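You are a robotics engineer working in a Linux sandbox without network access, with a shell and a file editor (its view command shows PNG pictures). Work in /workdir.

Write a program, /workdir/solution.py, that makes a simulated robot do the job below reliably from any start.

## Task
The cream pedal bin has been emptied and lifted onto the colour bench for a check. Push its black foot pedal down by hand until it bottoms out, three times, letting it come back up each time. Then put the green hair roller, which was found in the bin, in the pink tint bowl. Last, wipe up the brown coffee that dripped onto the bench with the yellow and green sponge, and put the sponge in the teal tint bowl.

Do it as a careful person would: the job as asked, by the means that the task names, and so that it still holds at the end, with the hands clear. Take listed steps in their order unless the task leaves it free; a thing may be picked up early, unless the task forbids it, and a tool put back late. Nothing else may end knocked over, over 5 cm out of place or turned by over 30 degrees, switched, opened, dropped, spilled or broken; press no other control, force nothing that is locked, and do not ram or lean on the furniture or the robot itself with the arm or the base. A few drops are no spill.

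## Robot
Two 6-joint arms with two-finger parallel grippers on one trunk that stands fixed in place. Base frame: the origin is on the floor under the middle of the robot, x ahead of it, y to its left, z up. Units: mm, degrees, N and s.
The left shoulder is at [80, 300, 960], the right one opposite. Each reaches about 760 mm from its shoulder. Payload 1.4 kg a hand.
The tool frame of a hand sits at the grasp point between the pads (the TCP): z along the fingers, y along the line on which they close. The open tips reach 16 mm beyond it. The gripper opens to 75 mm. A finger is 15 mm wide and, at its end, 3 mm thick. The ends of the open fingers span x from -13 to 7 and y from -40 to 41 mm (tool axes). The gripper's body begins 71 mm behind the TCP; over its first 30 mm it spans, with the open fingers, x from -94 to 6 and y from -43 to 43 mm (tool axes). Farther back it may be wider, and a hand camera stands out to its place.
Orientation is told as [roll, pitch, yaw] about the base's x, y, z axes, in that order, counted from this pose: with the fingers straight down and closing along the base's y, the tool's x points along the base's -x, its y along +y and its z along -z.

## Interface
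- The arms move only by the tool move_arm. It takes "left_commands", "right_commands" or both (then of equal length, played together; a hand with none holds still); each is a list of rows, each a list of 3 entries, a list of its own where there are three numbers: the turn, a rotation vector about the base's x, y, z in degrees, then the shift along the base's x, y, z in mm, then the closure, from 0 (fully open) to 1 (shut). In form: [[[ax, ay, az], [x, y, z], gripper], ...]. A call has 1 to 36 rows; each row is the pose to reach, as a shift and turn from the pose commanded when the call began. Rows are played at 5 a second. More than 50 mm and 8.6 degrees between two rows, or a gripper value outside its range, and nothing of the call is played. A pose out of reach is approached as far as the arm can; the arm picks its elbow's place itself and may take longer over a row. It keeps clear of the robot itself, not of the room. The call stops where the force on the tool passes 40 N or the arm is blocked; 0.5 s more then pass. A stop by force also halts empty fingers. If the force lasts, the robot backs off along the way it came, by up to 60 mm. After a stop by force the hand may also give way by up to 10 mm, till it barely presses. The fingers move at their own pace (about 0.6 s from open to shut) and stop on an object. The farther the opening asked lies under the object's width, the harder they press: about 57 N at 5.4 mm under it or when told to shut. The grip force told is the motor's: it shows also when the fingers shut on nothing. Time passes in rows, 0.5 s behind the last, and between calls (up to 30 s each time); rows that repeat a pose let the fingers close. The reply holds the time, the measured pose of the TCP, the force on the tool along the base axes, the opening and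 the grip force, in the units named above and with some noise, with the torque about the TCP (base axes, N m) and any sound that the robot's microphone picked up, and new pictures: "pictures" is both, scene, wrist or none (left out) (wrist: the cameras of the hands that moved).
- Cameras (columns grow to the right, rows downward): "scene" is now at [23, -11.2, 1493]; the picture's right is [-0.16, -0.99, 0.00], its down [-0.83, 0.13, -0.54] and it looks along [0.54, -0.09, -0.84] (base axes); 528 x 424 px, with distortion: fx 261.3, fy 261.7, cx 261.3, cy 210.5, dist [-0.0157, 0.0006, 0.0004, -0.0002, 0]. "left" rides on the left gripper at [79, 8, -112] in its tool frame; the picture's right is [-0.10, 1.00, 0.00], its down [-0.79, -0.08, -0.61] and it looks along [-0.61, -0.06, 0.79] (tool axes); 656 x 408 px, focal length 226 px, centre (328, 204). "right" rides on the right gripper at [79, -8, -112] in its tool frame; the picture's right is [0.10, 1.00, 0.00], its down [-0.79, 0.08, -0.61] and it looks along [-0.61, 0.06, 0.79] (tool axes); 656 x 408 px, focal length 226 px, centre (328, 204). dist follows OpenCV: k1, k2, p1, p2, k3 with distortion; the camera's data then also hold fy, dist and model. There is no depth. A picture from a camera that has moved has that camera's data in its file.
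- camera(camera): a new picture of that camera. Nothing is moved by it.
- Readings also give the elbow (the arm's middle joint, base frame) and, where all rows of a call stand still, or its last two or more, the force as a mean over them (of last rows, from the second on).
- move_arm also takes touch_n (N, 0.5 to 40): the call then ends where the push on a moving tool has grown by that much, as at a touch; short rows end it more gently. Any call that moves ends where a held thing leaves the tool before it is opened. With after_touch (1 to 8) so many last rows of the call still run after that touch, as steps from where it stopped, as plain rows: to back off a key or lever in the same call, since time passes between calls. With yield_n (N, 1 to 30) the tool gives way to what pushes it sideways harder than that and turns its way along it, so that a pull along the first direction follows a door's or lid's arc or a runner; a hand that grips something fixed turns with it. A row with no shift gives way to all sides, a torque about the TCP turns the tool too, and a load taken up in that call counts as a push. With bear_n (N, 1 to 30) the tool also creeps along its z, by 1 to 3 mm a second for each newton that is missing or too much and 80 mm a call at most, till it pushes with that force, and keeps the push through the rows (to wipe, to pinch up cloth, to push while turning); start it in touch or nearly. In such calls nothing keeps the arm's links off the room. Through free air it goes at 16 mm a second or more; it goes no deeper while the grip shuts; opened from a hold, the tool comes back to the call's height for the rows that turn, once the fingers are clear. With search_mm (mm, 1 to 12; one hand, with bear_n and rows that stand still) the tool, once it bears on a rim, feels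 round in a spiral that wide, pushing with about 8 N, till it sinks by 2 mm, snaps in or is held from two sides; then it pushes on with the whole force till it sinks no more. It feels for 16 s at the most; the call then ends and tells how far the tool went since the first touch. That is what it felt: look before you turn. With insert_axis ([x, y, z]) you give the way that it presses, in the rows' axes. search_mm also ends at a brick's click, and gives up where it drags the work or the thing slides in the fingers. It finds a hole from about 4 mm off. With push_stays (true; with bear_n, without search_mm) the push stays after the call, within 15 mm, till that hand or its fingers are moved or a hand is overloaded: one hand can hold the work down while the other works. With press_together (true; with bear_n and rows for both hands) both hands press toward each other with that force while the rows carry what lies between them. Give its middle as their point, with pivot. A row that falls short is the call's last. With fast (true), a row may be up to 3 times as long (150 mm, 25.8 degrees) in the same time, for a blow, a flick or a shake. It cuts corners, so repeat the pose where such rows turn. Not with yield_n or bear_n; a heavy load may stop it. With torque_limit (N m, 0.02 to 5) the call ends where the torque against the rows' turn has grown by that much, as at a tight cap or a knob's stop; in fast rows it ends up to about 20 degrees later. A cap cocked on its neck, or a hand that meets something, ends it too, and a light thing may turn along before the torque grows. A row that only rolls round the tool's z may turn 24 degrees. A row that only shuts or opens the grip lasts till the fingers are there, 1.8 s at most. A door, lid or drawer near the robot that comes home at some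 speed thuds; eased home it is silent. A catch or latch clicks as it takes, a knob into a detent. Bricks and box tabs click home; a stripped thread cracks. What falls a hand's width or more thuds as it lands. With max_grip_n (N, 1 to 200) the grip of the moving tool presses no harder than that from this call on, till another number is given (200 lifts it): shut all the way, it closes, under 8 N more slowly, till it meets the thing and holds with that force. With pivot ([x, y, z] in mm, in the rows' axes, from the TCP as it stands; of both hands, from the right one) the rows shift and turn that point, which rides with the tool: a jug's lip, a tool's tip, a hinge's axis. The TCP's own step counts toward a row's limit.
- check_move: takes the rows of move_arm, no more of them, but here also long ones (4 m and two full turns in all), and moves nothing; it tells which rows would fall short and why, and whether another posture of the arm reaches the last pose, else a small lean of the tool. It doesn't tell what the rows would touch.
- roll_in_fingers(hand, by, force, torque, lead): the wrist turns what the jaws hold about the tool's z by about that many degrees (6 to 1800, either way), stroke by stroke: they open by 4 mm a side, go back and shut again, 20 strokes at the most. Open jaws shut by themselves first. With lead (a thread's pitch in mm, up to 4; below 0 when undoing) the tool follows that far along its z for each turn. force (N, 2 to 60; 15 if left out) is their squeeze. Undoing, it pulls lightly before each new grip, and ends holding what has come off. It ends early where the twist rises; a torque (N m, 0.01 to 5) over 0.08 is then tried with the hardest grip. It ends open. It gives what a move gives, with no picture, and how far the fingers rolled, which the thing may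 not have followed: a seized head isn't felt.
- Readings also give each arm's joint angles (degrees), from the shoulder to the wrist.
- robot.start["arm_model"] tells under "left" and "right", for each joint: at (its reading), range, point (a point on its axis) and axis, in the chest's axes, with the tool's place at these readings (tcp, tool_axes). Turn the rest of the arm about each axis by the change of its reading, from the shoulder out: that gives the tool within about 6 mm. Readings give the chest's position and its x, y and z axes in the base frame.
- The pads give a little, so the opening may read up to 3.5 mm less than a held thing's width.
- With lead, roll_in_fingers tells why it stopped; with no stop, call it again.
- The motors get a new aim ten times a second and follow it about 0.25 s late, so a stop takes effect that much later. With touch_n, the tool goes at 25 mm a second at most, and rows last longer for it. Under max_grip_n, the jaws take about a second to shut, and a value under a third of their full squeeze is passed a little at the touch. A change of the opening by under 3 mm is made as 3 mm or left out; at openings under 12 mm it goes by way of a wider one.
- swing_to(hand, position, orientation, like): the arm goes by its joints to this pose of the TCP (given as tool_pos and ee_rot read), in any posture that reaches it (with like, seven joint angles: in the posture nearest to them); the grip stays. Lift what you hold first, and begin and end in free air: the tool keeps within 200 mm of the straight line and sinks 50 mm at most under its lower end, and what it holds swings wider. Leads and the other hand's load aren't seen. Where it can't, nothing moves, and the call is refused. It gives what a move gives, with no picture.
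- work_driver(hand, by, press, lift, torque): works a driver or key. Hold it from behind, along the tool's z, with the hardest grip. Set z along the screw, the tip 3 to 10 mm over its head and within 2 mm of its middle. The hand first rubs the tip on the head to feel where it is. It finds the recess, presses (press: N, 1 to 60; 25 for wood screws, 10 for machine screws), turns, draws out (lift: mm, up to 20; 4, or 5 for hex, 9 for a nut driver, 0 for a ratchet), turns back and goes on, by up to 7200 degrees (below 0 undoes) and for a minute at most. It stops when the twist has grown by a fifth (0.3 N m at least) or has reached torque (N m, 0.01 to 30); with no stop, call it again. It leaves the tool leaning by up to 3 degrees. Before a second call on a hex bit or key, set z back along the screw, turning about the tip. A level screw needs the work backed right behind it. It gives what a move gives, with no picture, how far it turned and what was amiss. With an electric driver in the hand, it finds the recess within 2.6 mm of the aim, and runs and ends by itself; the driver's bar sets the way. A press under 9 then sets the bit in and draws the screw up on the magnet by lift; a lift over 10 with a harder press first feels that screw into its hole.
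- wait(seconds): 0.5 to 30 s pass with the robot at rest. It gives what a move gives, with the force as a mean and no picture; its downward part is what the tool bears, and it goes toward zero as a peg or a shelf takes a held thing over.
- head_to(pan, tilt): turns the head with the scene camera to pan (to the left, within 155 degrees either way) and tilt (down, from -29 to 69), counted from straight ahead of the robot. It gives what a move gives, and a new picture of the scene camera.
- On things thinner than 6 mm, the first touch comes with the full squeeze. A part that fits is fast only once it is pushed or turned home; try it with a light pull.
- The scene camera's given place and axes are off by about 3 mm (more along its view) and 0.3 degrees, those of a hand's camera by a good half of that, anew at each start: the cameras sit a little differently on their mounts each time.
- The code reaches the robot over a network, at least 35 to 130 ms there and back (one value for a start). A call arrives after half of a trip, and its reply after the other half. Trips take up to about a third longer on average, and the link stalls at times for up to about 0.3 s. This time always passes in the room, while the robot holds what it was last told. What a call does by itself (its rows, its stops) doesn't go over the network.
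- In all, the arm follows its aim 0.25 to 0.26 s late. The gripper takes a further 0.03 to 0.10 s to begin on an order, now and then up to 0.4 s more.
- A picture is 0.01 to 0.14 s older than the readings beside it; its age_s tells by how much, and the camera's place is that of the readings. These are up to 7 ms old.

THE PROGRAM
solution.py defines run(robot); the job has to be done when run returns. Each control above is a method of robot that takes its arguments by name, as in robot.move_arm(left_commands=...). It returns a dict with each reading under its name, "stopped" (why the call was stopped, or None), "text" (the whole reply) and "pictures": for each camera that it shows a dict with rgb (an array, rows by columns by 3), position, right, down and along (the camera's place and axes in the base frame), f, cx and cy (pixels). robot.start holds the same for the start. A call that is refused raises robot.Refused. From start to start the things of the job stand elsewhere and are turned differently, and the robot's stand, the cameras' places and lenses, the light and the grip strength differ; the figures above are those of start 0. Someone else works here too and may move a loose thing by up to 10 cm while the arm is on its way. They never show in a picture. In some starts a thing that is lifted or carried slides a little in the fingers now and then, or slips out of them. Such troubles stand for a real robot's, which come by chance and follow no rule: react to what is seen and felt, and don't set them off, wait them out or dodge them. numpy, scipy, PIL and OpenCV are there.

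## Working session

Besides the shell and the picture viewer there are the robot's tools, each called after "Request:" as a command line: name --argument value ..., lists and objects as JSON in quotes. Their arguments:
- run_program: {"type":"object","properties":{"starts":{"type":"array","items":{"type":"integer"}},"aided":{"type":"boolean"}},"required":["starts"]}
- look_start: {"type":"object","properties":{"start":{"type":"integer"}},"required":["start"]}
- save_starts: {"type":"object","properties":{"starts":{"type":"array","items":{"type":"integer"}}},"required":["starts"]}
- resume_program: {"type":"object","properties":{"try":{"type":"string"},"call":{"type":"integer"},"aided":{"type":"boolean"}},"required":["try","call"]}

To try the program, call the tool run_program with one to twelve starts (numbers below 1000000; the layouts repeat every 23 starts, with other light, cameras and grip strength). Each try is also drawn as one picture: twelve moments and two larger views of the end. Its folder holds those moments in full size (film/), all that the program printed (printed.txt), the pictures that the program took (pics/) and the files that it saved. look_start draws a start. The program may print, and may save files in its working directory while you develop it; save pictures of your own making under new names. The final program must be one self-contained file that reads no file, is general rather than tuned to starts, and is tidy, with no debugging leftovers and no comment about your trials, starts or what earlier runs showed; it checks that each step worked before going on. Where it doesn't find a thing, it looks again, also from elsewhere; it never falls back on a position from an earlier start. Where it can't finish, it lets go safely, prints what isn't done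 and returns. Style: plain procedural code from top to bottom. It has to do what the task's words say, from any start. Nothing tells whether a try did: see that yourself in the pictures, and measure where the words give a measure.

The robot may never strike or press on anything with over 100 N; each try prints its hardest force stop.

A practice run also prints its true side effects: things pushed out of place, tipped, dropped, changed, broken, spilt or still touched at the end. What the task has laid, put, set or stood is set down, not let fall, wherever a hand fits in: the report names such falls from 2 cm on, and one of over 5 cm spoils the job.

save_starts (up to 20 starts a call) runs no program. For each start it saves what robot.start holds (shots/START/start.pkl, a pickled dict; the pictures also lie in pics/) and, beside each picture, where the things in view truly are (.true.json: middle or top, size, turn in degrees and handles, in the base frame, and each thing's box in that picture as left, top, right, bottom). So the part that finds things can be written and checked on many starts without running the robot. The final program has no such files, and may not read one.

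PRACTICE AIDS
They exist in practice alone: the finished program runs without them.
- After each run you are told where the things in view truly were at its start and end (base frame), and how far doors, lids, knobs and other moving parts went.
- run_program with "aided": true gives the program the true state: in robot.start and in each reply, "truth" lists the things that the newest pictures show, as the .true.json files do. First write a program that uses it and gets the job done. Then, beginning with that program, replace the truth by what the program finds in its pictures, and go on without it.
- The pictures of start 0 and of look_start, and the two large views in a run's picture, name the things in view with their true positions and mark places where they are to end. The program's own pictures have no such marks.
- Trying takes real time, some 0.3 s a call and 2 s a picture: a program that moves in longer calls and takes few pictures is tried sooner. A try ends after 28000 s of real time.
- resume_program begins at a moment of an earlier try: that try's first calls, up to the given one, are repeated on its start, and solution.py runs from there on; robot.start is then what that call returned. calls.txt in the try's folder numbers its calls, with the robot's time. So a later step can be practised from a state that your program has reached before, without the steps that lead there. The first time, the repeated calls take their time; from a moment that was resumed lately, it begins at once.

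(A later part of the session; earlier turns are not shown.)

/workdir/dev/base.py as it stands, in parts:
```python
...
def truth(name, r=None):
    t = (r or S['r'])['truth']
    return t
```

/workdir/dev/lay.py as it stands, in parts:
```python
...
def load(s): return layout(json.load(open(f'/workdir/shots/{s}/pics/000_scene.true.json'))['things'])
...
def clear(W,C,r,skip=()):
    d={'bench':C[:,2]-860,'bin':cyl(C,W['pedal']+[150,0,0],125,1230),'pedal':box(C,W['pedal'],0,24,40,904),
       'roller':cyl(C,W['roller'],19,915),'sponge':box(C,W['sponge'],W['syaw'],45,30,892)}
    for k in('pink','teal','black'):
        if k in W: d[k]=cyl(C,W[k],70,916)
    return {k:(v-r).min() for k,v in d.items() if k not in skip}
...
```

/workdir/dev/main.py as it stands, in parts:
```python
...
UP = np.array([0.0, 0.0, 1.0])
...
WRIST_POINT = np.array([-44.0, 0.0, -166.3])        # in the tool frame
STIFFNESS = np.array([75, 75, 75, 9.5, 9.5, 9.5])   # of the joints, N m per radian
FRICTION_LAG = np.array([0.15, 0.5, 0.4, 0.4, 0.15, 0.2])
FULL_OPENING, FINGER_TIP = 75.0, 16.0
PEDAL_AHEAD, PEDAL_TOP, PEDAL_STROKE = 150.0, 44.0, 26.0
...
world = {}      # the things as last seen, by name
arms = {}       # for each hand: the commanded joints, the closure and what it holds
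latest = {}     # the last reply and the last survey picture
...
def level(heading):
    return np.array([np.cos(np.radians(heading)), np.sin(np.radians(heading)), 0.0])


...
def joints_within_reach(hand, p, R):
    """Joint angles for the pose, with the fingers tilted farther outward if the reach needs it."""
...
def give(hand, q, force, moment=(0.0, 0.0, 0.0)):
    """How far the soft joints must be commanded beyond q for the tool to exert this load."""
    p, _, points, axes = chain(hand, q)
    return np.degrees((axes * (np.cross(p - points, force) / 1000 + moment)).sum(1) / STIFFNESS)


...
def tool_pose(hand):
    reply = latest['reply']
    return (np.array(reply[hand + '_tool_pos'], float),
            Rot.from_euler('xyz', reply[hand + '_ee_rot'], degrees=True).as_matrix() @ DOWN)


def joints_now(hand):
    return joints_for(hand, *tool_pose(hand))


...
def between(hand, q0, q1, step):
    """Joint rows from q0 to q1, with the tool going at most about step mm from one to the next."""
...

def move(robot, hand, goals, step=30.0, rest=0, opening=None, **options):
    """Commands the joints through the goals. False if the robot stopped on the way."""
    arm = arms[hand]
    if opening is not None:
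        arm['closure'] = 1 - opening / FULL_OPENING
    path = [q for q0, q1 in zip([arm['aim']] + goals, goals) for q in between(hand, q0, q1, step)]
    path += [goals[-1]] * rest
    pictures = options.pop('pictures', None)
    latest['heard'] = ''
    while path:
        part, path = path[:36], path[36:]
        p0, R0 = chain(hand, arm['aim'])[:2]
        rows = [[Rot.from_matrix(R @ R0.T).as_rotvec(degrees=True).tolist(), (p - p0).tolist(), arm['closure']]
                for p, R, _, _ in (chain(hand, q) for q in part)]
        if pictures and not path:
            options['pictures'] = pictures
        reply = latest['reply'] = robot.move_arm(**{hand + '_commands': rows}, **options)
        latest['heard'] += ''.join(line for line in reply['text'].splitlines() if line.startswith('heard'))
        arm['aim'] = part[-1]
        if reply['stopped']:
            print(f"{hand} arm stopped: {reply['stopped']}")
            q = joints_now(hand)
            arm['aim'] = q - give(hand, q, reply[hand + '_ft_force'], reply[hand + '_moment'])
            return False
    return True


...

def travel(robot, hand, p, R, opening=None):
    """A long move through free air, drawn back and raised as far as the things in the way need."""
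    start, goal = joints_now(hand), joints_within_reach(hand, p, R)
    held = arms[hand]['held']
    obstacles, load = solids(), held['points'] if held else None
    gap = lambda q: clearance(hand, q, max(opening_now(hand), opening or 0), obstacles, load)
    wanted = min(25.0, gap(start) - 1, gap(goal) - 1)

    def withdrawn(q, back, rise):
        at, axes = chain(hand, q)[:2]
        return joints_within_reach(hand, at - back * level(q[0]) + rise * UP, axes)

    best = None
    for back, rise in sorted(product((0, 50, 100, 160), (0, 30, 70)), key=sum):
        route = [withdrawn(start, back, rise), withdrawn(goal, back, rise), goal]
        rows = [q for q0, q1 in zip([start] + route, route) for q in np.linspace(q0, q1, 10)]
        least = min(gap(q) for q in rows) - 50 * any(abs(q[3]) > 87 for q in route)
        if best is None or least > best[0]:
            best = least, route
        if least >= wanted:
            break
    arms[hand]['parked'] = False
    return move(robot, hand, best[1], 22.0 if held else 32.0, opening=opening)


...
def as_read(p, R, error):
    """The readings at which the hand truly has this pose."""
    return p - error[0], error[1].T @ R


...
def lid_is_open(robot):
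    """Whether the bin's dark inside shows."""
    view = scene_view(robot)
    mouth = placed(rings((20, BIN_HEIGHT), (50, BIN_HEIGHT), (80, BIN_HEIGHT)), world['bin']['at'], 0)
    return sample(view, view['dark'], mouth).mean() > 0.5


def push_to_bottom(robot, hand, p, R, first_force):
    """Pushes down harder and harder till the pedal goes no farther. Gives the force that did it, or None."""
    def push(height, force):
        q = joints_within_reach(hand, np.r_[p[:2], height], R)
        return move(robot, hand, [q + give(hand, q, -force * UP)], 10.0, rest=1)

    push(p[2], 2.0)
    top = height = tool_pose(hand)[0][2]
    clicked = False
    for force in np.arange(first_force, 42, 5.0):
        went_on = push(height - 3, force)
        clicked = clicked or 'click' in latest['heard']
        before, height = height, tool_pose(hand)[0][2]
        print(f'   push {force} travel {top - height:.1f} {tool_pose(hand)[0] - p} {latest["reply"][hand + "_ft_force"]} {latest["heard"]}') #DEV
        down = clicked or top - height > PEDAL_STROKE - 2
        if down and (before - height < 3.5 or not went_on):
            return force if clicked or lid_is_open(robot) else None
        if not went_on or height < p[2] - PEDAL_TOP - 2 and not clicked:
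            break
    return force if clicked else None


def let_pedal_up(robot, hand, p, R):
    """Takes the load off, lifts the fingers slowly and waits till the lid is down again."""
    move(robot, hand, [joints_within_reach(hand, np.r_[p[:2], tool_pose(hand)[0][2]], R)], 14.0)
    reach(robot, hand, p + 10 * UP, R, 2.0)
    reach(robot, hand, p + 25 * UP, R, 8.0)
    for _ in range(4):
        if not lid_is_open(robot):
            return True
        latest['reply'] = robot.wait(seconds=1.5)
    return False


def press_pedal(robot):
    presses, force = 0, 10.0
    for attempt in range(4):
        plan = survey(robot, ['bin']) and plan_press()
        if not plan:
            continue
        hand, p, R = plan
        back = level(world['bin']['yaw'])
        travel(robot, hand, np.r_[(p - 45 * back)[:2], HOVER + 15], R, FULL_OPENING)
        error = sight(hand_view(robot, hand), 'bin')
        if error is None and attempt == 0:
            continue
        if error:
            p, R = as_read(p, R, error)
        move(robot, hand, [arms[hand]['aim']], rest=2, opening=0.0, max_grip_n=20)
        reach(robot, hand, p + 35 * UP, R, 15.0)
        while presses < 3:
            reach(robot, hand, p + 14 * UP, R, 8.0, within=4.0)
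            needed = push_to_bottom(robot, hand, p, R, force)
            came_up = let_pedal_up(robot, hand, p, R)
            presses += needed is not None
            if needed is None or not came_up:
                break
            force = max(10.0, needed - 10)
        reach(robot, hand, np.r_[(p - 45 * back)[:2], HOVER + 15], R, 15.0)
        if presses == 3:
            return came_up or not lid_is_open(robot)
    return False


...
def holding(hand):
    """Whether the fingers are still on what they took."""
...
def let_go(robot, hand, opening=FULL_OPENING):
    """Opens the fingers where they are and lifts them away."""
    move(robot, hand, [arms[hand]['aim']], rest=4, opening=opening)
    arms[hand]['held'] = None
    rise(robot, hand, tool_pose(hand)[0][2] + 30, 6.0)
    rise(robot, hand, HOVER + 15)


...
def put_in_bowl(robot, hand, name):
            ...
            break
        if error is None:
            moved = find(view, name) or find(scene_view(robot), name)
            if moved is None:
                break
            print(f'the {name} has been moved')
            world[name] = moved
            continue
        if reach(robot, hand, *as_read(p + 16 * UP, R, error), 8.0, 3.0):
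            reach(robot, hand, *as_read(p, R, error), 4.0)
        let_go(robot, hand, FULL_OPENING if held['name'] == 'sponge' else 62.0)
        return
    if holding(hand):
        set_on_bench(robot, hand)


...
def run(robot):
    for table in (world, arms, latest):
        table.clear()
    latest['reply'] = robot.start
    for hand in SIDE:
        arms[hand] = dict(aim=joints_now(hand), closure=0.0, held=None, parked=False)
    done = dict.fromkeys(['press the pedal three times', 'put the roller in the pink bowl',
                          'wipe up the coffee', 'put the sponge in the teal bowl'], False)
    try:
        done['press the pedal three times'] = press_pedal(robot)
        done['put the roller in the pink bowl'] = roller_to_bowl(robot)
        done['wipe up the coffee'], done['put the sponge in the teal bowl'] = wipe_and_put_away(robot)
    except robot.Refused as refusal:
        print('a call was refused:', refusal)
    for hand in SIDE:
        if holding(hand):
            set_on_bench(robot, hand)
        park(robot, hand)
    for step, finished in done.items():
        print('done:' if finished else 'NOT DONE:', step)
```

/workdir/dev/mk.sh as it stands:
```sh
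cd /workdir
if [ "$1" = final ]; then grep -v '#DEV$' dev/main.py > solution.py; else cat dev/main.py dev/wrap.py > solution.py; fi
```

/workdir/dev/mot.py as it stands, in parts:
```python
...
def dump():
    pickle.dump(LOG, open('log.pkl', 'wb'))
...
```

```bash
cd /workdir && export OMP_NUM_THREADS=1 && python3 - <<'E'
import pickle,numpy as np
L=pickle.load(open('runs/007_start0/log.pkl','rb'))
last=None
for i,(n,k,r,W,A) in enumerate(L):
    for t in r.get('truth') or []:
        if t['name']=='tint bowl' and t['centre'][1]<-100 and t['centre']!=last:
            last=t['centre']; print(i,n,r.get('time'),last,r.get('right_tool_pos'), L[i-1][2].get('right_tool_pos'))
E
cat dev/cal.py dev/see.py | head -150
```

```text
0 start 0.0 [487.0, -342.0, 888.0] [306.6, -301.8, 884.5] None
36 camera None [540.0, -394.0, 888.0] None [163.8, -561.9, 981.1]
from see import *
from lay import layout
import sys
def show_fit(view,parts,K=1):
    im=view['rgb'][:,:,::-1].copy()
    im[~view['known']]=(im[~view['known']]*.6+[60,0,0]).astype(np.uint8)
    for c,col in (('green',(0,255,0)),('yellow',(0,255,255)),('teal',(255,255,0)),('pink',(255,0,255)),('dark',(255,80,80))):
        if any(k==c for _,k in parts): im[view[c]&view['known']]=(im[view[c]&view['known']]*.65+np.array(col)*.35).astype(np.uint8)
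    im=cv2.resize(im,None,fx=K,fy=K,interpolation=cv2.INTER_CUBIC)
    for P,c in parts:
        h=cv2.convexHull((((project(view,P)+.5)*K-.5).clip(-5000,5000)*8).astype(np.int32))
        cv2.polylines(im,[h],True,(0,0,255),1,cv2.LINE_AA,3)
    return im
def world(W,g):
    """g: shape deltas"""
    o={}
    b=W['pedal']+[150,0,0]
    o['bin']=[(placed(rings((125+g[0],0),(125+g[0],22+g[1])),b,0),'dark'),(placed(rings((122+g[2],22+g[1]),(122+g[2],200)),b,0),None),(placed(block(-172+g[3],-126+g[4],40+g[5],34+g[6],44+g[7],3),b,0),'dark')]
    o['roller']=[(placed(rings((17.5+g[8],0),(17.5+g[8],55+g[9])),W['roller'],0),'green')]
    o['sponge']=[(placed(block(-45-g[10],45+g[10],30+g[11],g[12],24+g[13],3),W['sponge'],W['syaw']),'yellow'),(placed(block(-45-g[10],45+g[10],30+g[11],24+g[13],32+g[14],3),W['sponge'],W['syaw']),'green')]
    for k in('pink','teal'):
        o[k]=[(placed(rings((38+g[15],0),(52+g[16],20),(66+g[17],56+g[18])),W[k],0),k),(placed(block(60,102+g[19],17+g[20],49,55),W[k],W[k+'_yaw']),k)]
    return o
def moved(parts,p,x):
    dR=Rot.from_rotvec(x[3:6],degrees=True).as_matrix()
    return [(p+(P-p-x[:3])@dR,c) for P,c in parts]
def shots(run,hand):
    L=pickle.load(open(f'/workdir/runs/{run}/log.pkl','rb'))
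    T=L[0][1]['truth']
    return layout(T),[e[1] for e in L[1:] if hand in e[1]['pictures']]
if __name__=='__main__':
    g=np.zeros(21); ims=[]
    for run,hand,idx,names in (('005_start0','right',[0,1,2],('bin','sponge','roller')),('003_start0','right',[5,6,7,8,9],('bin','sponge','roller')),('006_start2','left',[0,1],('bin','sponge','teal'))):
        W,rs=shots(run,hand)
        for i in idx:
            r=rs[i]; v=hand_view(hand,r); p,R=pose(hand,r); o=world(W,g)
            sp=np.array([6,6,6,3,3,3.])
            allp=sum((o[k] for k in names),[])
            x,s=match(v,lambda x:moved(allp,p,x),sp,(12,5,1.5))
            print(run,i,'all',x.round(1),round(s,2))
            ims.append(show_fit(v,moved(allp,p,x))[:300])
            for k in names:
                x,s=match(v,lambda x:moved(o[k],p,x),sp,(12,5,1.5)); print('       ',k,x.round(1),round(s,2))
    cv2.imwrite('z.png',np.vstack([np.hstack([ims[i],ims[j]]) for i,j in((0,2),(4,7),(6,9))]))
from mot import *
from scipy.optimize import least_squares
#SEE
COLOURS = ('green', 'yellow', 'teal', 'pink', 'dark')


def project(cam, points):
    """Pixels at which a camera sees points of the base frame."""
    rel = np.atleast_2d(points) - cam['position']
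    depth = np.maximum(rel @ cam['along'], 5.0)
    x, y = rel @ cam['right'] / depth, rel @ cam['down'] / depth
    if 'dist' in cam:
        k1, k2, p1, p2, k3 = cam['dist']
        r = np.minimum(x * x + y * y, 4.0)
        gain = 1 + r * (k1 + r * (k2 + r * k3))
        x, y = (x * gain + 2 * p1 * x * y + p2 * (r + 2 * x * x),
                y * gain + 2 * p2 * x * y + p1 * (r + 2 * y * y))
    return np.c_[cam['f'] * x + cam['cx'], cam.get('fy', cam['f']) * y + cam['cy']]


def back_project(cam, pixels, height):
    """Points at the given height that lie behind the pixels."""
    lens = np.array([[cam['f'], 0, cam['cx']], [0, cam.get('fy', cam['f']), cam['cy']], [0, 0, 1]])
    flat = cv2.undistortPoints(np.array(pixels, float).reshape(-1, 1, 2), lens,
                               np.array(cam.get('dist', np.zeros(5)), float))[:, 0]
    rays = cam['along'] + flat[:, :1] * cam['right'] + flat[:, 1:] * cam['down']
    return cam['position'] + rays * (height - cam['position'][2]) / np.minimum(rays[:, 2:], -1e-3)


def sample(cam, image, points):
    """Values of an image at points of the base frame; zero outside of it."""
    u = np.rint(project(cam, points.reshape(-1, 3))).astype(int)
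    inside = (u >= 0).all(1) & (u < image.shape[1::-1]).all(1)
    values = np.zeros((len(u),) + image.shape[2:], image.dtype)
    values[inside] = image[u[inside, 1], u[inside, 0]]
    return values.reshape(points.shape[:-1] + image.shape[2:])


def level_grid(xs, ys, z):
    x, y = np.meshgrid(xs, ys, indexing='ij')
    return np.stack([x, y, np.full_like(x, z)], -1)


def read_picture(cam):
    """Adds to a picture its colours relative to the white bench and a mask for each colour."""
    bench = sample(cam, cam['rgb'], level_grid(np.arange(440., 660, 6), np.arange(-560., 480, 6), BENCH))
    bench = bench.reshape(-1, 3)[bench.min(2).ravel() > 60]
    if len(bench) < 30:
        bench = cam['rgb'].reshape(-1, 3)
    white = np.median(bench[bench.min(1) >= np.median(bench.min(1))], 0)
    rgb = cv2.GaussianBlur((cam['rgb'] / white).astype(np.float32), (0, 0), 0.7)
    hue, sat, val = cv2.split(cv2.cvtColor(rgb, cv2.COLOR_RGB2HSV))
    chroma = sat * val
    between = lambda low, high: (hue > low) & (hue < high)
    view = dict(cam, tone=rgb, known=np.ones(hue.shape, bool))
    view['green'] = between(76, 164) & ((chroma > 0.07) | (sat > 0.2) & (chroma > 0.025))
    view['yellow'] = between(38, 76) & (chroma > 0.16) & (sat > 0.24)
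    view['teal'] = between(164, 200) & ((chroma > 0.2) | (sat > 0.5) & (chroma > 0.07))
    view['pink'] = between(310, 355) & (chroma > 0.17)
    view['dark'] = (val < 0.45) & (chroma < 0.12) & ~view['green'] & ~view['teal']
    view['brown'] = between(8, 46) & (sat > 0.3) & (chroma > 0.14) & (val < 0.85)
    view['bare'] = (val > 0.55) & (sat < 0.16)
    return view


def rings(*profile):
    """Points on a body of revolution, given as (radius, height) pairs."""
    a = np.linspace(0, 2 * np.pi, 24, endpoint=False)
    return np.vstack([np.c_[r * np.cos(a), r * np.sin(a), np.full(24, z)] for r, z in profile])


def block(x0, x1, half_y, z0, z1, bevel=0.0):
    """Corners of a box with bevelled upright edges."""
    plan = [(x0, half_y - bevel), (x0 + bevel, half_y), (x1 - bevel, half_y), (x1, half_y - bevel)]
    return np.array([[x, s * y, z] for x, y in plan for s in (-1, 1) for z in (z0, z1)], float)


def paint(cam, parts, pixels, soft, colours):
    """How much of each colour the convex parts, painted in their order, put on the pixels."""
    image = np.zeros((len(pixels), len(colours)), np.float32)
    for points, colour in parts:
        u = project(cam, points)
        hull = u[cv2.convexHull(u.astype(np.float32), returnPoints=False)[:, 0]]
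        edge = np.roll(hull, -1, 0) - hull
        normal = edge[:, ::-1] * [1, -1] / (np.linalg.norm(edge, axis=1, keepdims=True) + 1e-9)
        depth = (normal.astype(np.float32) @ pixels.T - (normal * hull).sum(1, keepdims=True).astype(np.float32)).max(0)
        cover = np.clip(0.5 - depth / (2 * soft), 0, 1)[:, None]
        image += cover * (np.array([c == colour for c in colours], np.float32) - image)
    return image


def match(view, draw, spread, blurs):
    """Finds the values for which draw(values) looks like the picture; also gives the overlap, 0 to 1."""
    x = np.zeros(len(spread))
    colours = sorted({c for _, c in draw(x) if c})
    seen = np.dstack([view[c] for c in colours]).astype(np.float32)
    others = np.any([view[c] for c in COLOURS[:4] if c not in colours], 0)
    known = view['known'] & ~(cv2.dilate(others.astype(np.uint8), np.ones((3, 3))).astype(bool) & ~seen.any(2))
    for blur in blurs:
        u = project(view, np.vstack([p for p, c in draw(x * spread) if c]))
        low = np.clip(u.min(0) - 3 * blur - 3, 0, seen.shape[1::-1]).astype(int)
        high = np.clip(u.max(0) + 3 * blur + 4, 0, seen.shape[1::-1]).astype(int)
        if (high - low).min() < 6:
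            return x * spread, 0.0
        stride = int(max(1, blur // 2, np.sqrt(np.prod(high - low) / 5000)))
        window = np.s_[low[1]:high[1]:stride, low[0]:high[0]:stride]
```

```bash
cd /workdir && python3 - <<'E'
s=open('dev/main.py').read()
def rep(a,b,n=1):
    global s
    assert s.count(a)==n,(s.count(a),a)
    s=s.replace(a,b)
rep("np.array([75, 75, 75, 9.5, 9.5, 9.5])   #","np.array([80, 80, 80, 10, 10, 10])      #")
a=s.index("def move(robot"); b=s.index("def travel(")
s=s[:a]+'''def regain(robot, hand):
    """A stop changes the commanded pose: lifts the hand off what it met and reads that pose anew."""
    arm, before = arms[hand], joints_now(hand)
    rows = [[[0, 0, 0], (k * (6 * UP - level(before[0]))).tolist(), arm['closure']] for k in range(1, 11)]
    for _ in range(3):
        latest['reply'] = robot.move_arm(**{hand + '_commands': rows})
        if not latest['reply']['stopped']:
            break
    arm['aim'] = joints_now(hand) + FRICTION_LAG * np.tanh(joints_now(hand) - before)
    arm['trim'] = np.zeros(6)


def move(robot, hand, goals, step=30.0, rest=0, opening=None, **options):
    """Commands the joints through the goals. False if the robot stopped on the way."""
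    arm = arms[hand]
    if opening is not None:
        arm['closure'] = 1 - opening / FULL_OPENING
    path = [q for q0, q1 in zip([arm['aim']] + goals, goals) for q in between(hand, q0, q1, step)]
    path += [goals[-1]] * rest
    latest['heard'] = ''
    while path:
        part, path = path[:36], path[36:]
        p0, R0 = chain(hand, arm['aim'])[:2]
        rows = [[Rot.from_matrix(R @ R0.T).as_rotvec(degrees=True).tolist(), (p - p0).tolist(), arm['closure']]
                for p, R, _, _ in (chain(hand, q) for q in part)]
        reply = latest['reply'] = robot.move_arm(**{hand + '_commands': rows}, **options)
        latest['heard'] += ''.join(line for line in reply['text'].splitlines() if line.startswith('heard'))
        arm['aim'] = part[-1]
        if reply['stopped']:
            print(f"{hand} arm: {reply['stopped']}")
            regain(robot, hand)
            return False
    return True


def reach(robot, hand, p, R, step=12.0, within=None):
    """A short move to a pose; if within is given, it is trimmed till the readings are that close."""
    arm, goal = arms[hand], joints_within_reach(hand, p, R)
    lead = FRICTION_LAG * np.tanh((goal - joints_now(hand)) / 0.3)
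    for _ in range(4):
        if not move(robot, hand, [goal + lead + arm['trim']], step):
            return False
        if not within:
            break
        arm['trim'] = np.clip(arm['trim'] + 0.8 * (goal - joints_now(hand)), -1.5, 1.5)
        if np.linalg.norm(tool_pose(hand)[0] - p) < within:
            break
    return True


'''+s[b:]
rep("    arms[hand]['parked'] = False\n","    arms[hand].update(parked=False, trim=np.zeros(6))\n")
rep("closure=0.0, held=None, parked=False)","trim=np.zeros(6), closure=0.0, held=None, parked=False)")
a=s.index("def push_to_bottom"); b=s.index("def let_pedal_up")
s=s[:a]+'''def push_to_bottom(robot, hand, p, R, first_force):
    """Pushes down harder and harder till the pedal clicks on its stop. Gives the force that did it, or None."""
    def push(height, force):
        q = joints_within_reach(hand, np.r_[p[:2], height], R)
        return move(robot, hand, [q + arms[hand]['trim'] + give(hand, q, -force * UP)], 10.0, rest=1)

    push(p[2], 2.0)
    top = height = tool_pose(hand)[0][2]
    for force in np.arange(first_force, 36, 3.0):
        went_on = push(height, force)
        clicked = 'click' in latest['heard']
        before, height = height, tool_pose(hand)[0][2]
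        print(f'   push {force} travel {top - height:.1f} {(tool_pose(hand)[0] - p).round()} {latest["reply"][hand + "_ft_force"]} {latest["heard"]}') #DEV
        if clicked and went_on:
            push(before, force + 3)
        if clicked:
            return force
        if not went_on:
            break
        if top - height > PEDAL_STROKE + 0.5 * force and before - height < 4:
            return force if lid_is_open(robot) else None
    return None


'''+s[b:]
rep("force = max(10.0, needed - 10)","force = max(8.0, needed - 6)")
rep("presses, force = 0, 10.0","presses, force = 0, 8.0")
rep('''        if reach(robot, hand, *as_read(p + 16 * UP, R, error), 8.0, 3.0):
            reach(robot, hand, *as_read(p, R, error), 4.0)
        let_go(robot, hand, FULL_OPENING if held['name'] == 'sponge' else 62.0)
        return
''','''        if (reach(robot, hand, *as_read(p + 22 * UP, R, error), 8.0, 3.0)
                and reach(robot, hand, *as_read(p, R, error), 4.0)):
            let_go(robot, hand, FULL_OPENING if held['name'] == 'sponge' else 62.0)
        if not holding(hand):
            break
''')
open('dev/main.py','w').write(s)
E
cat > dev/wrap.py <<'E'


import pickle as _pk, time as _tm, builtins as _bi
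_run = run
_out = []
def print(*a):
    t = ' '.join(str(x) for x in a).replace('np.float64', ''); _out.append(t)
    if not t.startswith(' ') and not t.startswith('done'): _bi.print(t[:110])
class _Spy:
    def __init__(s, r): s.r = r; s.start = r.start; s.Refused = r.Refused; s.log = [('start', {}, r.start, {}, {})]; s.truth = {}
    def __getattr__(s, n):
        def f(**k):
            r = getattr(s.r, n)(**k)
            s.log.append((n, k, r, {a: dict(b) for a, b in world.items()}, {h: dict(a) for h, a in arms.items()}))
            for t in r.get('truth') or []:
                if t['name'] in ('sponge', 'hair roller', 'tint bowl'):
                    key = t['name'] if t['name'] != 'tint bowl' else 'pink' if t['centre'][1] < -50 else 'teal' if t['centre'][1] < 360 and abs(t['yaw'] + 90) > 1 else None
                    c = ([int(v) for v in t['centre']], t.get('tilt'))
                    if key and s.truth.get(key) != c: print('      T', len(s.log) - 1, r.get('time'), key, *c)
                    s.truth[key] = c
            if 'heard' in r['text'] and n != 'camera': print('      call', len(s.log) - 1, r.get('time'), [l for l in r['text'].splitlines() if l.startswith('heard')])
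            return r
        return f
def run(robot):
    s = _Spy(robot); t = _tm.process_time(); _out.clear()
    try: _run(s)
    finally:
        _pk.dump(s.log, open('log.pkl', 'wb')); print(' cpu', round(_tm.process_time() - t)); open('dev.txt', 'w').write('\n'.join(_out) + '\n')
E
sh dev/mk.sh && python3 -c "import solution"
```

```text
(no output)
```

Request:
run_program --starts '[0,2,17,19]' --aided true

```text
start 0: the program ran to its end; ended at 225 s after 111 calls; force stops 0; side effects: none; picture: runs/008_start0/film.png
truly, at the start (base frame, mm): pedal middle [575.0, -5.0, 899.0], turned to -0.0 degrees (shut 0.0, open 6.0); hair roller middle [545.0, -81.0, 887.0], turned 69.0 degrees; tint bowl middle [487.0, -342.0, 888.0], turned -24.0 degrees; sponge middle [514.0, 82.0, 876.0]; tint bowl middle [722.0, 216.0, 888.0], turned 179.0 degrees; tint brush middle [528.0, 530.0, 863.0], turned 0.0 degrees; tint brush middle [528.0, 600.0, 863.0], turned 0.0 degrees; tint bowl middle [735.0, 382.0, 888.0], turned -90.0 degrees; kitchen scale tare button middle [687.0, 505.0, 879.0], slid to -0.0 (shut 0.0, open 2.0); middle right top colour drawer middle [597.0, -418.0, 660.0], slid to 0.0 (shut 0.0, open 352.0); middle left colour door middle [438.0, 177.0, 458.0], turned to 0.0 degrees (shut 0.0, open 100.0)
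truly, at the end (base frame, mm): pedal middle [575.0, -5.0, 899.0], turned to -0.0 degrees (shut 0.0, open 6.0); hair roller middle [476.0, -336.0, 891.0], turned 26.0 degrees; tint bowl middle [487.0, -342.0, 888.0], turned -24.0 degrees; sponge middle [744.0, 216.0, 898.0]; tint bowl middle [722.0, 216.0, 888.0], turned 179.0 degrees; tint brush middle [528.0, 530.0, 863.0], turned 0.0 degrees; tint brush middle [528.0, 600.0, 863.0], turned 0.0 degrees; colour cream tube middle [546.0, 740.0, 869.0], turned -90.0 degrees
truly, parts that move: pedal turns from 0 (shut) to 6 (open) degrees: -0 at the start, -0 to 6.5 on the way, -0 at the end; kitchen scale tare button slides from 0 (shut) to 2 (open) mm: -0 at the start, -0 to -0 on the way, -0 at the end; middle right top colour drawer slides from 0 (shut) to 352 (open) mm: 0 at the start, 0 to 0 on the way, 0 at the end; middle left colour door turns from 0 (shut) to 100 (open) degrees: 0 at the start, 0 to 0 on the way, 0 at the end; pedal bin lid turns from 0 (shut) to 94 (open) degrees: -0 at the start, -0 to 38.2 on the way, -0 at the end; foil feed button slides from 0 (shut) to 3 (open) mm: -0 at the start, -0 to -0 on the way, -0 at the end; 30 vol developer pump slides from 0 (shut) to 13 (open) mm: -0 at the start, -0 to -0 on the way, -0 at the end; wringer crank turns from 0 (shut) to 360 (open) degrees: 0 at the start, 0 to 0 on the way, 0 at the end

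start 2: the program ran to its end; ended at 196 s after 98 calls; force stops 0; side effects: none; picture: runs/008_start2/film.png
truly, at the start (base frame, mm): pedal middle [545.0, -5.0, 899.0], turned to -0.0 degrees (shut 0.0, open 6.0); hair roller middle [524.0, -250.0, 887.0], turned -29.0 degrees; tint bowl middle [489.0, -427.0, 888.0], turned -149.0 degrees; sponge middle [500.0, 162.0, 876.0]; tint bowl middle [689.0, 206.0, 888.0], turned -176.0 degrees; tint brush middle [499.0, 530.0, 863.0], turned 0.0 degrees; middle right top colour drawer middle [597.0, -418.0, 660.0], slid to 0.0 (shut 0.0, open 352.0); tint bowl middle [706.0, 382.0, 888.0], turned -90.0 degrees; tint brush middle [499.0, 600.0, 863.0], turned 0.0 degrees; kitchen scale tare button middle [658.0, 505.0, 879.0], slid to -0.0 (shut 0.0, open 2.0); hair tress middle [794.0, -322.0, 863.0], its own corners [[665.0, -279.0, 863.0], [663.0, -354.0, 863.0], [923.0, -359.0, 863.0], [924.0, -284.0, 863.0]], 100% lying open; hair tress middle [794.0, -222.0, 863.0], its own corners [[665.0, -179.0, 863.0], [663.0, -254.0, 864.0], [922.0, -259.0, 863.0], [924.0, -184.0, 863.0]], 100% lying open; hair tress middle [794.0, -422.0, 863.0], its own corners [[665.0, -379.0, 863.0], [663.0, -454.0, 863.0], [923.0, -459.0, 863.0], [924.0, -384.0, 864.0]], 100% lying open; pedal bin middle [695.0, -5.0, 1032.0], turned -90.0 degrees; kitchen scale middle [744.0, 560.0, 869.0], turned -90.0 degrees
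truly, at the end (base frame, mm): pedal middle [545.0, -5.0, 899.0], turned to -0.0 degrees (shut 0.0, open 6.0); hair roller middle [510.0, -420.0, 891.0], turned -61.0 degrees; tint bowl middle [489.0, -427.0, 888.0], turned -149.0 degrees; sponge middle [705.0, 213.0, 900.0]; tint bowl middle [686.0, 209.0, 888.0], turned -173.0 degrees; tint brush middle [499.0, 530.0, 863.0], turned 0.0 degrees; tint brush middle [499.0, 600.0, 863.0], turned 0.0 degrees; colour cream tube middle [546.0, 740.0, 869.0], turned -90.0 degrees
truly, parts that move: pedal turns from 0 (shut) to 6 (open) degrees: -0 at the start, -0 to 6.5 on the way, -0 at the end; middle right top colour drawer slides from 0 (shut) to 352 (open) mm: 0 at the start, 0 to 0 on the way, 0 at the end; kitchen scale tare button slides from 0 (shut) to 2 (open) mm: -0 at the start, -0 to -0 on the way, -0 at the end; pedal bin lid turns from 0 (shut) to 94 (open) degrees: -0 at the start, -0 to 12.5 on the way, -0 at the end; 30 vol developer pump slides from 0 (shut) to 13 (open) mm: -0 at the start, -0 to -0 on the way, -0 at the end; foil feed button slides from 0 (shut) to 3 (open) mm: -0 at the start, -0 to -0 on the way, -0 at the end; flat iron arm turns from 9 (shut) to 0 (open) degrees: 9 at the start, 9 to 9 on the way, 9 at the end; middle left colour door turns from 0 (shut) to 100 (open) degrees: 0 at the start, 0 to 0 on the way, 0 at the end

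start 17: the program ran to its end; ended at 261 s after 172 calls; force stops 0; side effects: benchsponge was laid on the spill, not wiped over it; picture: runs/008_start17/film.png
truly, at the start (base frame, mm): pedal middle [611.0, -29.0, 899.0], turned to -0.0 degrees (shut 0.0, open 6.0); hair roller middle [585.0, -150.0, 887.0], turned 59.0 degrees; tint bowl middle [573.0, -286.0, 888.0], turned -171.0 degrees; sponge middle [532.0, 77.0, 876.0]; tint bowl middle [739.0, 189.0, 888.0], turned -179.0 degrees; tint brush middle [565.0, 506.0, 863.0], turned 0.0 degrees; tint brush middle [565.0, 576.0, 863.0], turned 0.0 degrees; middle right top colour drawer middle [647.0, -418.0, 660.0], slid to 0.0 (shut 0.0, open 352.0); kitchen scale tare button middle [724.0, 481.0, 879.0], slid to -0.0 (shut 0.0, open 2.0); tint bowl middle [772.0, 358.0, 888.0], turned -90.0 degrees; hair tress middle [844.0, -322.0, 863.0], its own corners [[715.0, -279.0, 863.0], [713.0, -354.0, 863.0], [973.0, -359.0, 863.0], [974.0, -284.0, 863.0]], 100% lying open
truly, at the end (base frame, mm): pedal middle [611.0, -29.0, 899.0], turned to -0.0 degrees (shut 0.0, open 6.0); hair roller middle [595.0, -285.0, 891.0], turned 90.0 degrees; tint bowl middle [573.0, -286.0, 888.0], turned -171.0 degrees; sponge middle [524.0, 84.0, 893.0]; tint bowl middle [739.0, 189.0, 888.0], turned -179.0 degrees; tint brush middle [565.0, 506.0, 863.0], turned 0.0 degrees; tint brush middle [565.0, 576.0, 863.0], turned 0.0 degrees
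truly, parts that move: pedal turns from 0 (shut) to 6 (open) degrees: -0 at the start, -0 to 6.5 on the way, -0 at the end; middle right top colour drawer slides from 0 (shut) to 352 (open) mm: 0 at the start, 0 to 0 on the way, 0 at the end; kitchen scale tare button slides from 0 (shut) to 2 (open) mm: -0 at the start, -0 to -0 on the way, -0 at the end; pedal bin lid turns from 0 (shut) to 94 (open) degrees: -0 at the start, -0 to 29.9 on the way, -0 at the end; 30 vol developer pump slides from 0 (shut) to 13 (open) mm: -0 at the start, -0 to -0 on the way, -0 at the end; middle left colour door turns from 0 (shut) to 100 (open) degrees: 0 at the start, 0 to 0 on the way, 0 at the end
not found: sponge
not found: sponge
not found: sponge
not found: sponge
not found: sponge
not found: sponge
not found: sponge
NOT DONE: wipe up the coffee
NOT DONE: put the sponge in the teal bowl

start 19: the program ran to its end; ended at 179 s after 96 calls; force stops 2, the hardest at 54 N; side effects: none; picture: runs/008_start19/film.png
truly, at the start (base frame, mm): pedal middle [511.0, 54.0, 899.0], turned to -0.0 degrees (shut 0.0, open 6.0); hair roller middle [469.0, 4.0, 887.0], turned 165.0 degrees; tint bowl middle [515.0, -229.0, 888.0], turned -4.0 degrees; sponge middle [421.0, 234.0, 876.0]; tint bowl middle [672.0, 261.0, 888.0], turned -90.0 degrees; middle right top colour drawer middle [547.0, -368.0, 660.0], slid to 0.0 (shut 0.0, open 352.0); tint brush middle [465.0, 589.0, 863.0], turned 0.0 degrees; tint bowl middle [672.0, 441.0, 888.0], turned -90.0 degrees; tint brush middle [465.0, 659.0, 863.0], turned 0.0 degrees; kitchen scale tare button middle [624.0, 564.0, 879.0], slid to -0.0 (shut 0.0, open 2.0); pedal bin middle [661.0, 54.0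, 1032.0], turned -90.0 degrees; hair tress middle [744.0, -272.0, 863.0], its own corners [[615.0, -229.0, 863.0], [613.0, -304.0, 863.0], [873.0, -309.0, 863.0], [874.0, -234.0, 863.0]], 100% lying open; middle left colour door middle [388.0, 227.0, 458.0], turned to 0.0 degrees (shut 0.0, open 100.0); hair tress middle [744.0, -372.0, 863.0], its own corners [[615.0, -329.0, 863.0], [613.0, -404.0, 863.0], [873.0, -409.0, 863.0], [874.0, -334.0, 864.0]], 100% lying open
truly, at the end (base frame, mm): pedal middle [511.0, 54.0, 899.0], turned to -0.0 degrees (shut 0.0, open 6.0); hair roller middle [503.0, -227.0, 891.0], turned 131.0 degrees; tint bowl middle [515.0, -229.0, 888.0], turned -4.0 degrees; sponge middle [676.0, 277.0, 897.0]; tint bowl middle [675.0, 260.0, 888.0], turned -91.0 degrees; tint brush middle [465.0, 589.0, 863.0], turned 0.0 degrees; tint brush middle [465.0, 659.0, 863.0], turned 0.0 degrees; colour cream tube middle [496.0, 790.0, 869.0], turned -90.0 degrees; paddle brush middle [420.0, -826.0, 874.0], turned -93.0 degrees
truly, parts that move: pedal turns from 0 (shut) to 6 (open) degrees: -0 at the start, -0 to 4.7 on the way, -0 at the end; middle right top colour drawer slides from 0 (shut) to 352 (open) mm: 0 at the start, 0 to 0 on the way, 0 at the end; kitchen scale tare button slides from 0 (shut) to 2 (open) mm: -0 at the start, -0 to -0 on the way, -0 at the end; middle left colour door turns from 0 (shut) to 100 (open) degrees: 0 at the start, 0 to 0 on the way, 0 at the end; pedal bin lid turns from 0 (shut) to 94 (open) degrees: -0 at the start, -0 to 21.7 on the way, -0 at the end; foil feed button slides from 0 (shut) to 3 (open) mm: -0 at the start, -0 to -0 on the way, -0 at the end; wringer crank turns from 0 (shut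) to 360 (open) degrees: 0 at the start, 0 to 0 on the way, 0 at the end; 20 vol developer pump slides from 0 (shut) to 13 (open) mm: -0 at the start, -0 to -0 on the way, -0 at the end
left arm: stopped in row 5 (left hand): the force on the tool passed its limit at 54 N (the readings are from 
left arm: stopped in row 1 (left hand): the force on the tool passed its limit at 54 N (the readings are from
```

```bash
cd /workdir; for s in 19 17; do echo == $s; cut -c1-170 runs/008_start$s/dev.txt | head -120; done
```

```text
== 19
      T 1 1.6 hair roller [469, 4, 887] 0
      T 1 1.6 pink [515, -229, 888] 0
      T 1 1.6 sponge [421, 234, 876] None
   press plan 28.161554052108166 left (0, 15, 40, 85)
   sight bin overlap 0.85 error [11.5  3.   4.6 -2.2  5.2 -0.5] dyaw 1.1
   push 8.0 travel 1.7 [-5.  2. -0.] [-4.2, 3.0, 9.8] 
   push 11.0 travel 3.4 [-6.  3. -2.] [-3.0, 1.1, 13.9] 
   push 14.0 travel 11.1 [ -8.   3. -10.] [-1.5, 0.9, 13.3] 
      call 16 32.6 ['heard: click']
left arm: stopped in row 5 (left hand): the force on the tool passed its limit at 54 N (the readings are from after the stop); the commanded pose is now the measured one
      call 17 35.1 ['heard: thud']
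   push 17.0 travel -7.4 [-33.  17.   9.] [-1.0, 0.6, -3.0] heard: click
   push 11.0 travel 3.2 [-5.  3. -1.] [-1.4, 0.2, 12.8] 
   push 14.0 travel 9.1 [-6.  4. -7.] [-1.0, 1.1, 14.6] 
      call 26 46.8 ['heard: click']
   push 17.0 travel 27.1 [ -9.   4. -25.] [1.7, -0.5, 14.2] heard: click
left arm: stopped in row 1 (left hand): the force on the tool passed its limit at 54 N (the readings are from after the stop); the commanded pose is now the measured one
      call 28 50.2 ['heard: thud']
   push 11.0 travel 2.9 [-7.  3. -2.] [-2.0, 1.1, 12.1] 
   push 14.0 travel 9.6 [-8.  4. -8.] [-2.3, -0.4, 14.6] 
      call 37 61.8 ['heard: click']
   push 17.0 travel 44.9 [-25.  14. -44.] [-2.9, 1.1, 14.4] heard: click
      call 38 63.2 ['heard: thud']
   grip plan {'score': (15.0), 'gap': (21.793092575339188), 'hand': 'right', 'p': array([467.35277695,   6.93398407, 893.        ]), 'heading': (36.99745651424158), 'tilt
   sight roller overlap 0.92 error [  4.5   0.  -11.   -2.9   2.2  -1.1] dyaw 0.5
   sight roller overlap 0.93 error [  3.4  -0.2 -11.5  -3.2   2.   -1.8] dyaw 0.7
   sight roller overlap 0.92 error [ 2.4  0.  -9.8  0.5 -2.9 -1.3] dyaw 0.5
   miss [-0.9  1.   1.2]
      T 54 95.4 hair roller [470, 4, 888] 0
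      T 55 97.4 hair roller [470, 4, 957] 0
   bowl plan (0, 0, 0, 49, 144)
      T 56 100.8 hair roller [454, -228, 968] 6
   sight pink bowl overlap 0.97 error [-4.3  3.8 -6.1 -0.9  1.6  0.8] dyaw -0.0
      T 58 102.7 hair roller [500, -227, 966] 2
   sight pink bowl overlap 0.98 error [-5.4  3.7 -6.1 -1.7  2.   0.6] dyaw -0.2
      T 60 105.0 hair roller [503, -227, 915] 1
      T 61 106.8 hair roller [504, -227, 892] 1
      T 62 108.6 hair roller [503, -227, 891] 0
   lies_in roller 1.0 1474.4269702430163
   grip plan {'score': (17.575210541968147), 'gap': (34.69515492759155), 'hand': 'left', 'p': array([418.76351518, 236.2465224 , 884.        ]), 'heading': (4.08318455733
   sight sponge overlap 0.95 error [-1.9  0.7 -0.7  0.5 -2.9 -1. ] dyaw 0.2
   sight sponge overlap 0.95 error [-1.4  1.   1.3  0.5 -2.7 -0.7] dyaw 0.5
   sight sponge overlap 0.94 error [ 0.5  3.1  1.8  0.4 -2.7 -0.5] dyaw 0.1
   miss [1.7 1.1 0.6]
      T 75 131.5 sponge [423, 233, 877] None
      T 76 133.4 sponge [423, 233, 944] None
   wipe plan (0, 35, (73.0), (92.0))
      T 77 136.1 sponge [476, 375, 922] None
      T 78 137.7 sponge [480, 376, 885] None
      T 79 139.5 sponge [478, 376, 878] None
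   wipe height 1.581903136291885
      T 80 147.3 sponge [472, 292, 877] None
      T 81 154.7 sponge [488, 371, 877] None
      T 82 156.7 sponge [490, 378, 920] None
      T 83 158.7 sponge [462, 460, 917] None
   brownness 0.027 1.0
   bowl plan (0, 6, 0, 31, 20)
      T 85 162.9 sponge [625, 284, 966] None
   sight teal bowl overlap 0.92 error [-1.9  9.   5.9  0.3  0.4 -3.3] dyaw 1.9
      T 87 165.1 sponge [672, 275, 949] None
   sight teal bowl overlap 0.97 error [-6.7  7.6  2.4 -0.7 -4.9 -4.2] dyaw 2.0
      T 89 166.8 sponge [676, 277, 917] None
      T 90 168.4 sponge [677, 277, 894] None
      T 91 170.2 sponge [676, 277, 897] None
   lies_in sponge 1.0 4631.671615328588
done: press the pedal three times
done: put the roller in the pink bowl
done: wipe up the coffee
done: put the sponge in the teal bowl
 cpu 7
== 17
      T 1 1.6 hair roller [585, -150, 887] 0
      T 1 1.6 pink [573, -286, 888] 0
      T 1 1.6 sponge [532, 77, 876] None
      T 1 1.6 teal [739, 189, 888] 0
   press plan 21.349616118810456 right (0, 0, 35, 85)
   sight bin overlap 0.90 error [ -0.3  11.6 -11.3  -3.2  -0.1   1.5] dyaw 1.0
   push 8.0 travel 5.8 [ -8.  -1. -11.] [-4.1, -2.3, 7.0] 
   push 11.0 travel 8.1 [ -8.  -1. -13.] [-6.4, -2.2, 10.8] 
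   push 14.0 travel 14.3 [-10.  -2. -20.] [-4.1, -1.0, 13.8] 
      call 16 33.1 ['heard: click']
   push 17.0 travel 33.9 [-10.  -2. -39.] [-0.3, 0.9, 12.4] heard: click
      call 19 44.0 ['heard: thud']
   push 11.0 travel 4.5 [ -7.  -1. -13.] [1.4, 2.0, 11.9] 
   push 14.0 travel 8.9 [ -8.  -2. -17.] [0.6, 0.8, 14.5] 
   push 17.0 travel 19.7 [ -9.  -2. -28.] [-0.1, 0.4, 14.4] 
      call 27 54.4 ['heard: click']
   push 20.0 travel 38.6 [-10.  -3. -47.] [2.7, 0.6, 16.5] heard: click
      call 30 66.6 ['heard: thud']
   push 14.0 travel 12.5 [-12.  -3. -13.] [-1.9, -1.5, 12.8] 
   push 17.0 travel 23.9 [-12.  -4. -25.] [-1.8, -0.4, 14.3] 
      call 37 76.1 ['heard: click']
   push 20.0 travel 44.2 [-12.  -4. -45.] [-1.5, -0.5, 15.2] heard: click
      call 40 88.4 ['heard: thud']
   grip plan {'score': (10.585213622033299), 'gap': (16.4352136220333), 'hand': 'right', 'p': array([ 579.37420002, -148.4317199 ,  893.        ]), 'heading': (-28.731241
   sight roller overlap 0.92 error [-0.1 -0.2 -2.2 -1.6  0.8  1. ] dyaw -0.8
   sight roller overlap 0.76 error [ 29.5  -9.5  -5.    0.8 -19.5   8.9] dyaw -0.2
   grip plan {'score': (10.67299051941986), 'gap': (16.52299051941986), 'hand': 'right', 'p': array([ 579.58057521, -148.24793763,  893.        ]), 'heading': (-28.718686
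   sight roller overlap 0.92 error [ 1.1 -0.  -1.1 -1.3  1.7  0.5] dyaw -0.5
   sight roller overlap 0.80 error [ 31.5  -4.9   1.1 -11.5 -20.8   9.6] dyaw 0.1
   grip plan {'score': (10.70946964884953), 'gap': (16.55946964884953), 'hand': 'right', 'p': array([ 579.23124036, -148.28602202,  893.        ]), 'heading': (-28.712185
   sight roller overlap 0.91 error [ 1.2 -0.4 -1.5 -1.2  2.1  0.9] dyaw -0.7
   sight roller overlap 0.78 error [ 32.   -8.1   5.    4.  -32.8  14.9] dyaw 0.1
   grip plan {'score': (10.549733170397568), 'gap': (16.399733170397568), 'hand': 'right', 'p': array([ 579.61174744, -148.47197778,  893.        ]), 'heading': (-28.7423
   sight roller overlap 0.92 error [ 1.4 -0.9 -1.9 -1.2  1.6  0.7] dyaw -0.8
   sight roller overlap 0.79 error [ 27.8 -11.5  -5.2  -0.  -12.5   1.5] dyaw 2.5
   grip plan {'score': (10.817083144166515), 'gap': (16.667083144166515), 'hand': 'right', 'p': array([ 578.70442336, -148.18152729,  893.        ]), 'heading': (-28.6858
   sight roller overlap 0.92 error [ 1.2 -0.6 -1.3 -1.5  2.2  1.1] dyaw -0.8
   sight roller overlap 0.93 error [ 1.7 -0.1 -3.  -1.7  1.1  2.4] dyaw -1.1
   sight roller overlap 0.94 error [-2.9 -0.2 -0.5 -1.3 -1.   0.7] dyaw -0.3
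   miss [ 0.7 -0.4  0.7]
      T 83 164.3 hair roller [585, -150, 888] 0
      T 84 166.3 hair roller [585, -150, 955] 0
   bowl plan (0, 0, 0, 36, 94)
      T 85 169.2 hair roller [542, -280, 971] 1
   sight pink bowl overlap 0.94 error [-5.1  3.8 -0.9 -0.6 -1.8  1.9] dyaw -0.2
      T 87 171.1 hair roller [593, -280, 965] 0
   sight pink bowl overlap 0.98 error [-2.9  4.2  1.3 -0.9  0.8 -0.1] dyaw 0.0
      T 89 173.3 hair roller [592, -285, 913] 2
      T 90 175.3 hair roller [593, -285, 892] 2
      T 91 177.1 hair roller [595, -285, 891] 0
   lies_in roller 1.0 1373.6383835809984
   grip plan {'score': (9.669785491364141), 'gap': (29.813581168655123), 'hand': 'left', 'p': array([530.02915596,  77.29378375, 887.        ]), 'heading': (49.7937759561
   sight sponge overlap 0.95 error [ 1.1  4.2 -0.1  4.8 -1.5  1.1] dyaw -0.4
   sight sponge overlap 0.95 error [-0.8  3.7  0.1  4.9 -1.5  1.4] dyaw -0.5
      T 104 196.8 sponge [529, 80, 881] None
      T 106 198.3 sponge [528, 81, 883] None
      T 107 199.1 sponge [523, 85, 893] None
      T 108 None sponge [528, 79, 894] None
   sight sponge overlap 0.42 error [  5.6 -13.5  -7.5  10.4  -8.1  11.3] dyaw -4.6
      T 109 201.0 sponge [524, 84, 893] None
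not found: sponge
not found: sponge
not found: sponge
not found: sponge
not found: sponge
not found: sponge
not found: sponge
done: press the pedal three times
done: put the roller in the pink bowl
NOT DONE: wipe up the coffee
NOT DONE: put the sponge in the teal bowl
 cpu 28
```

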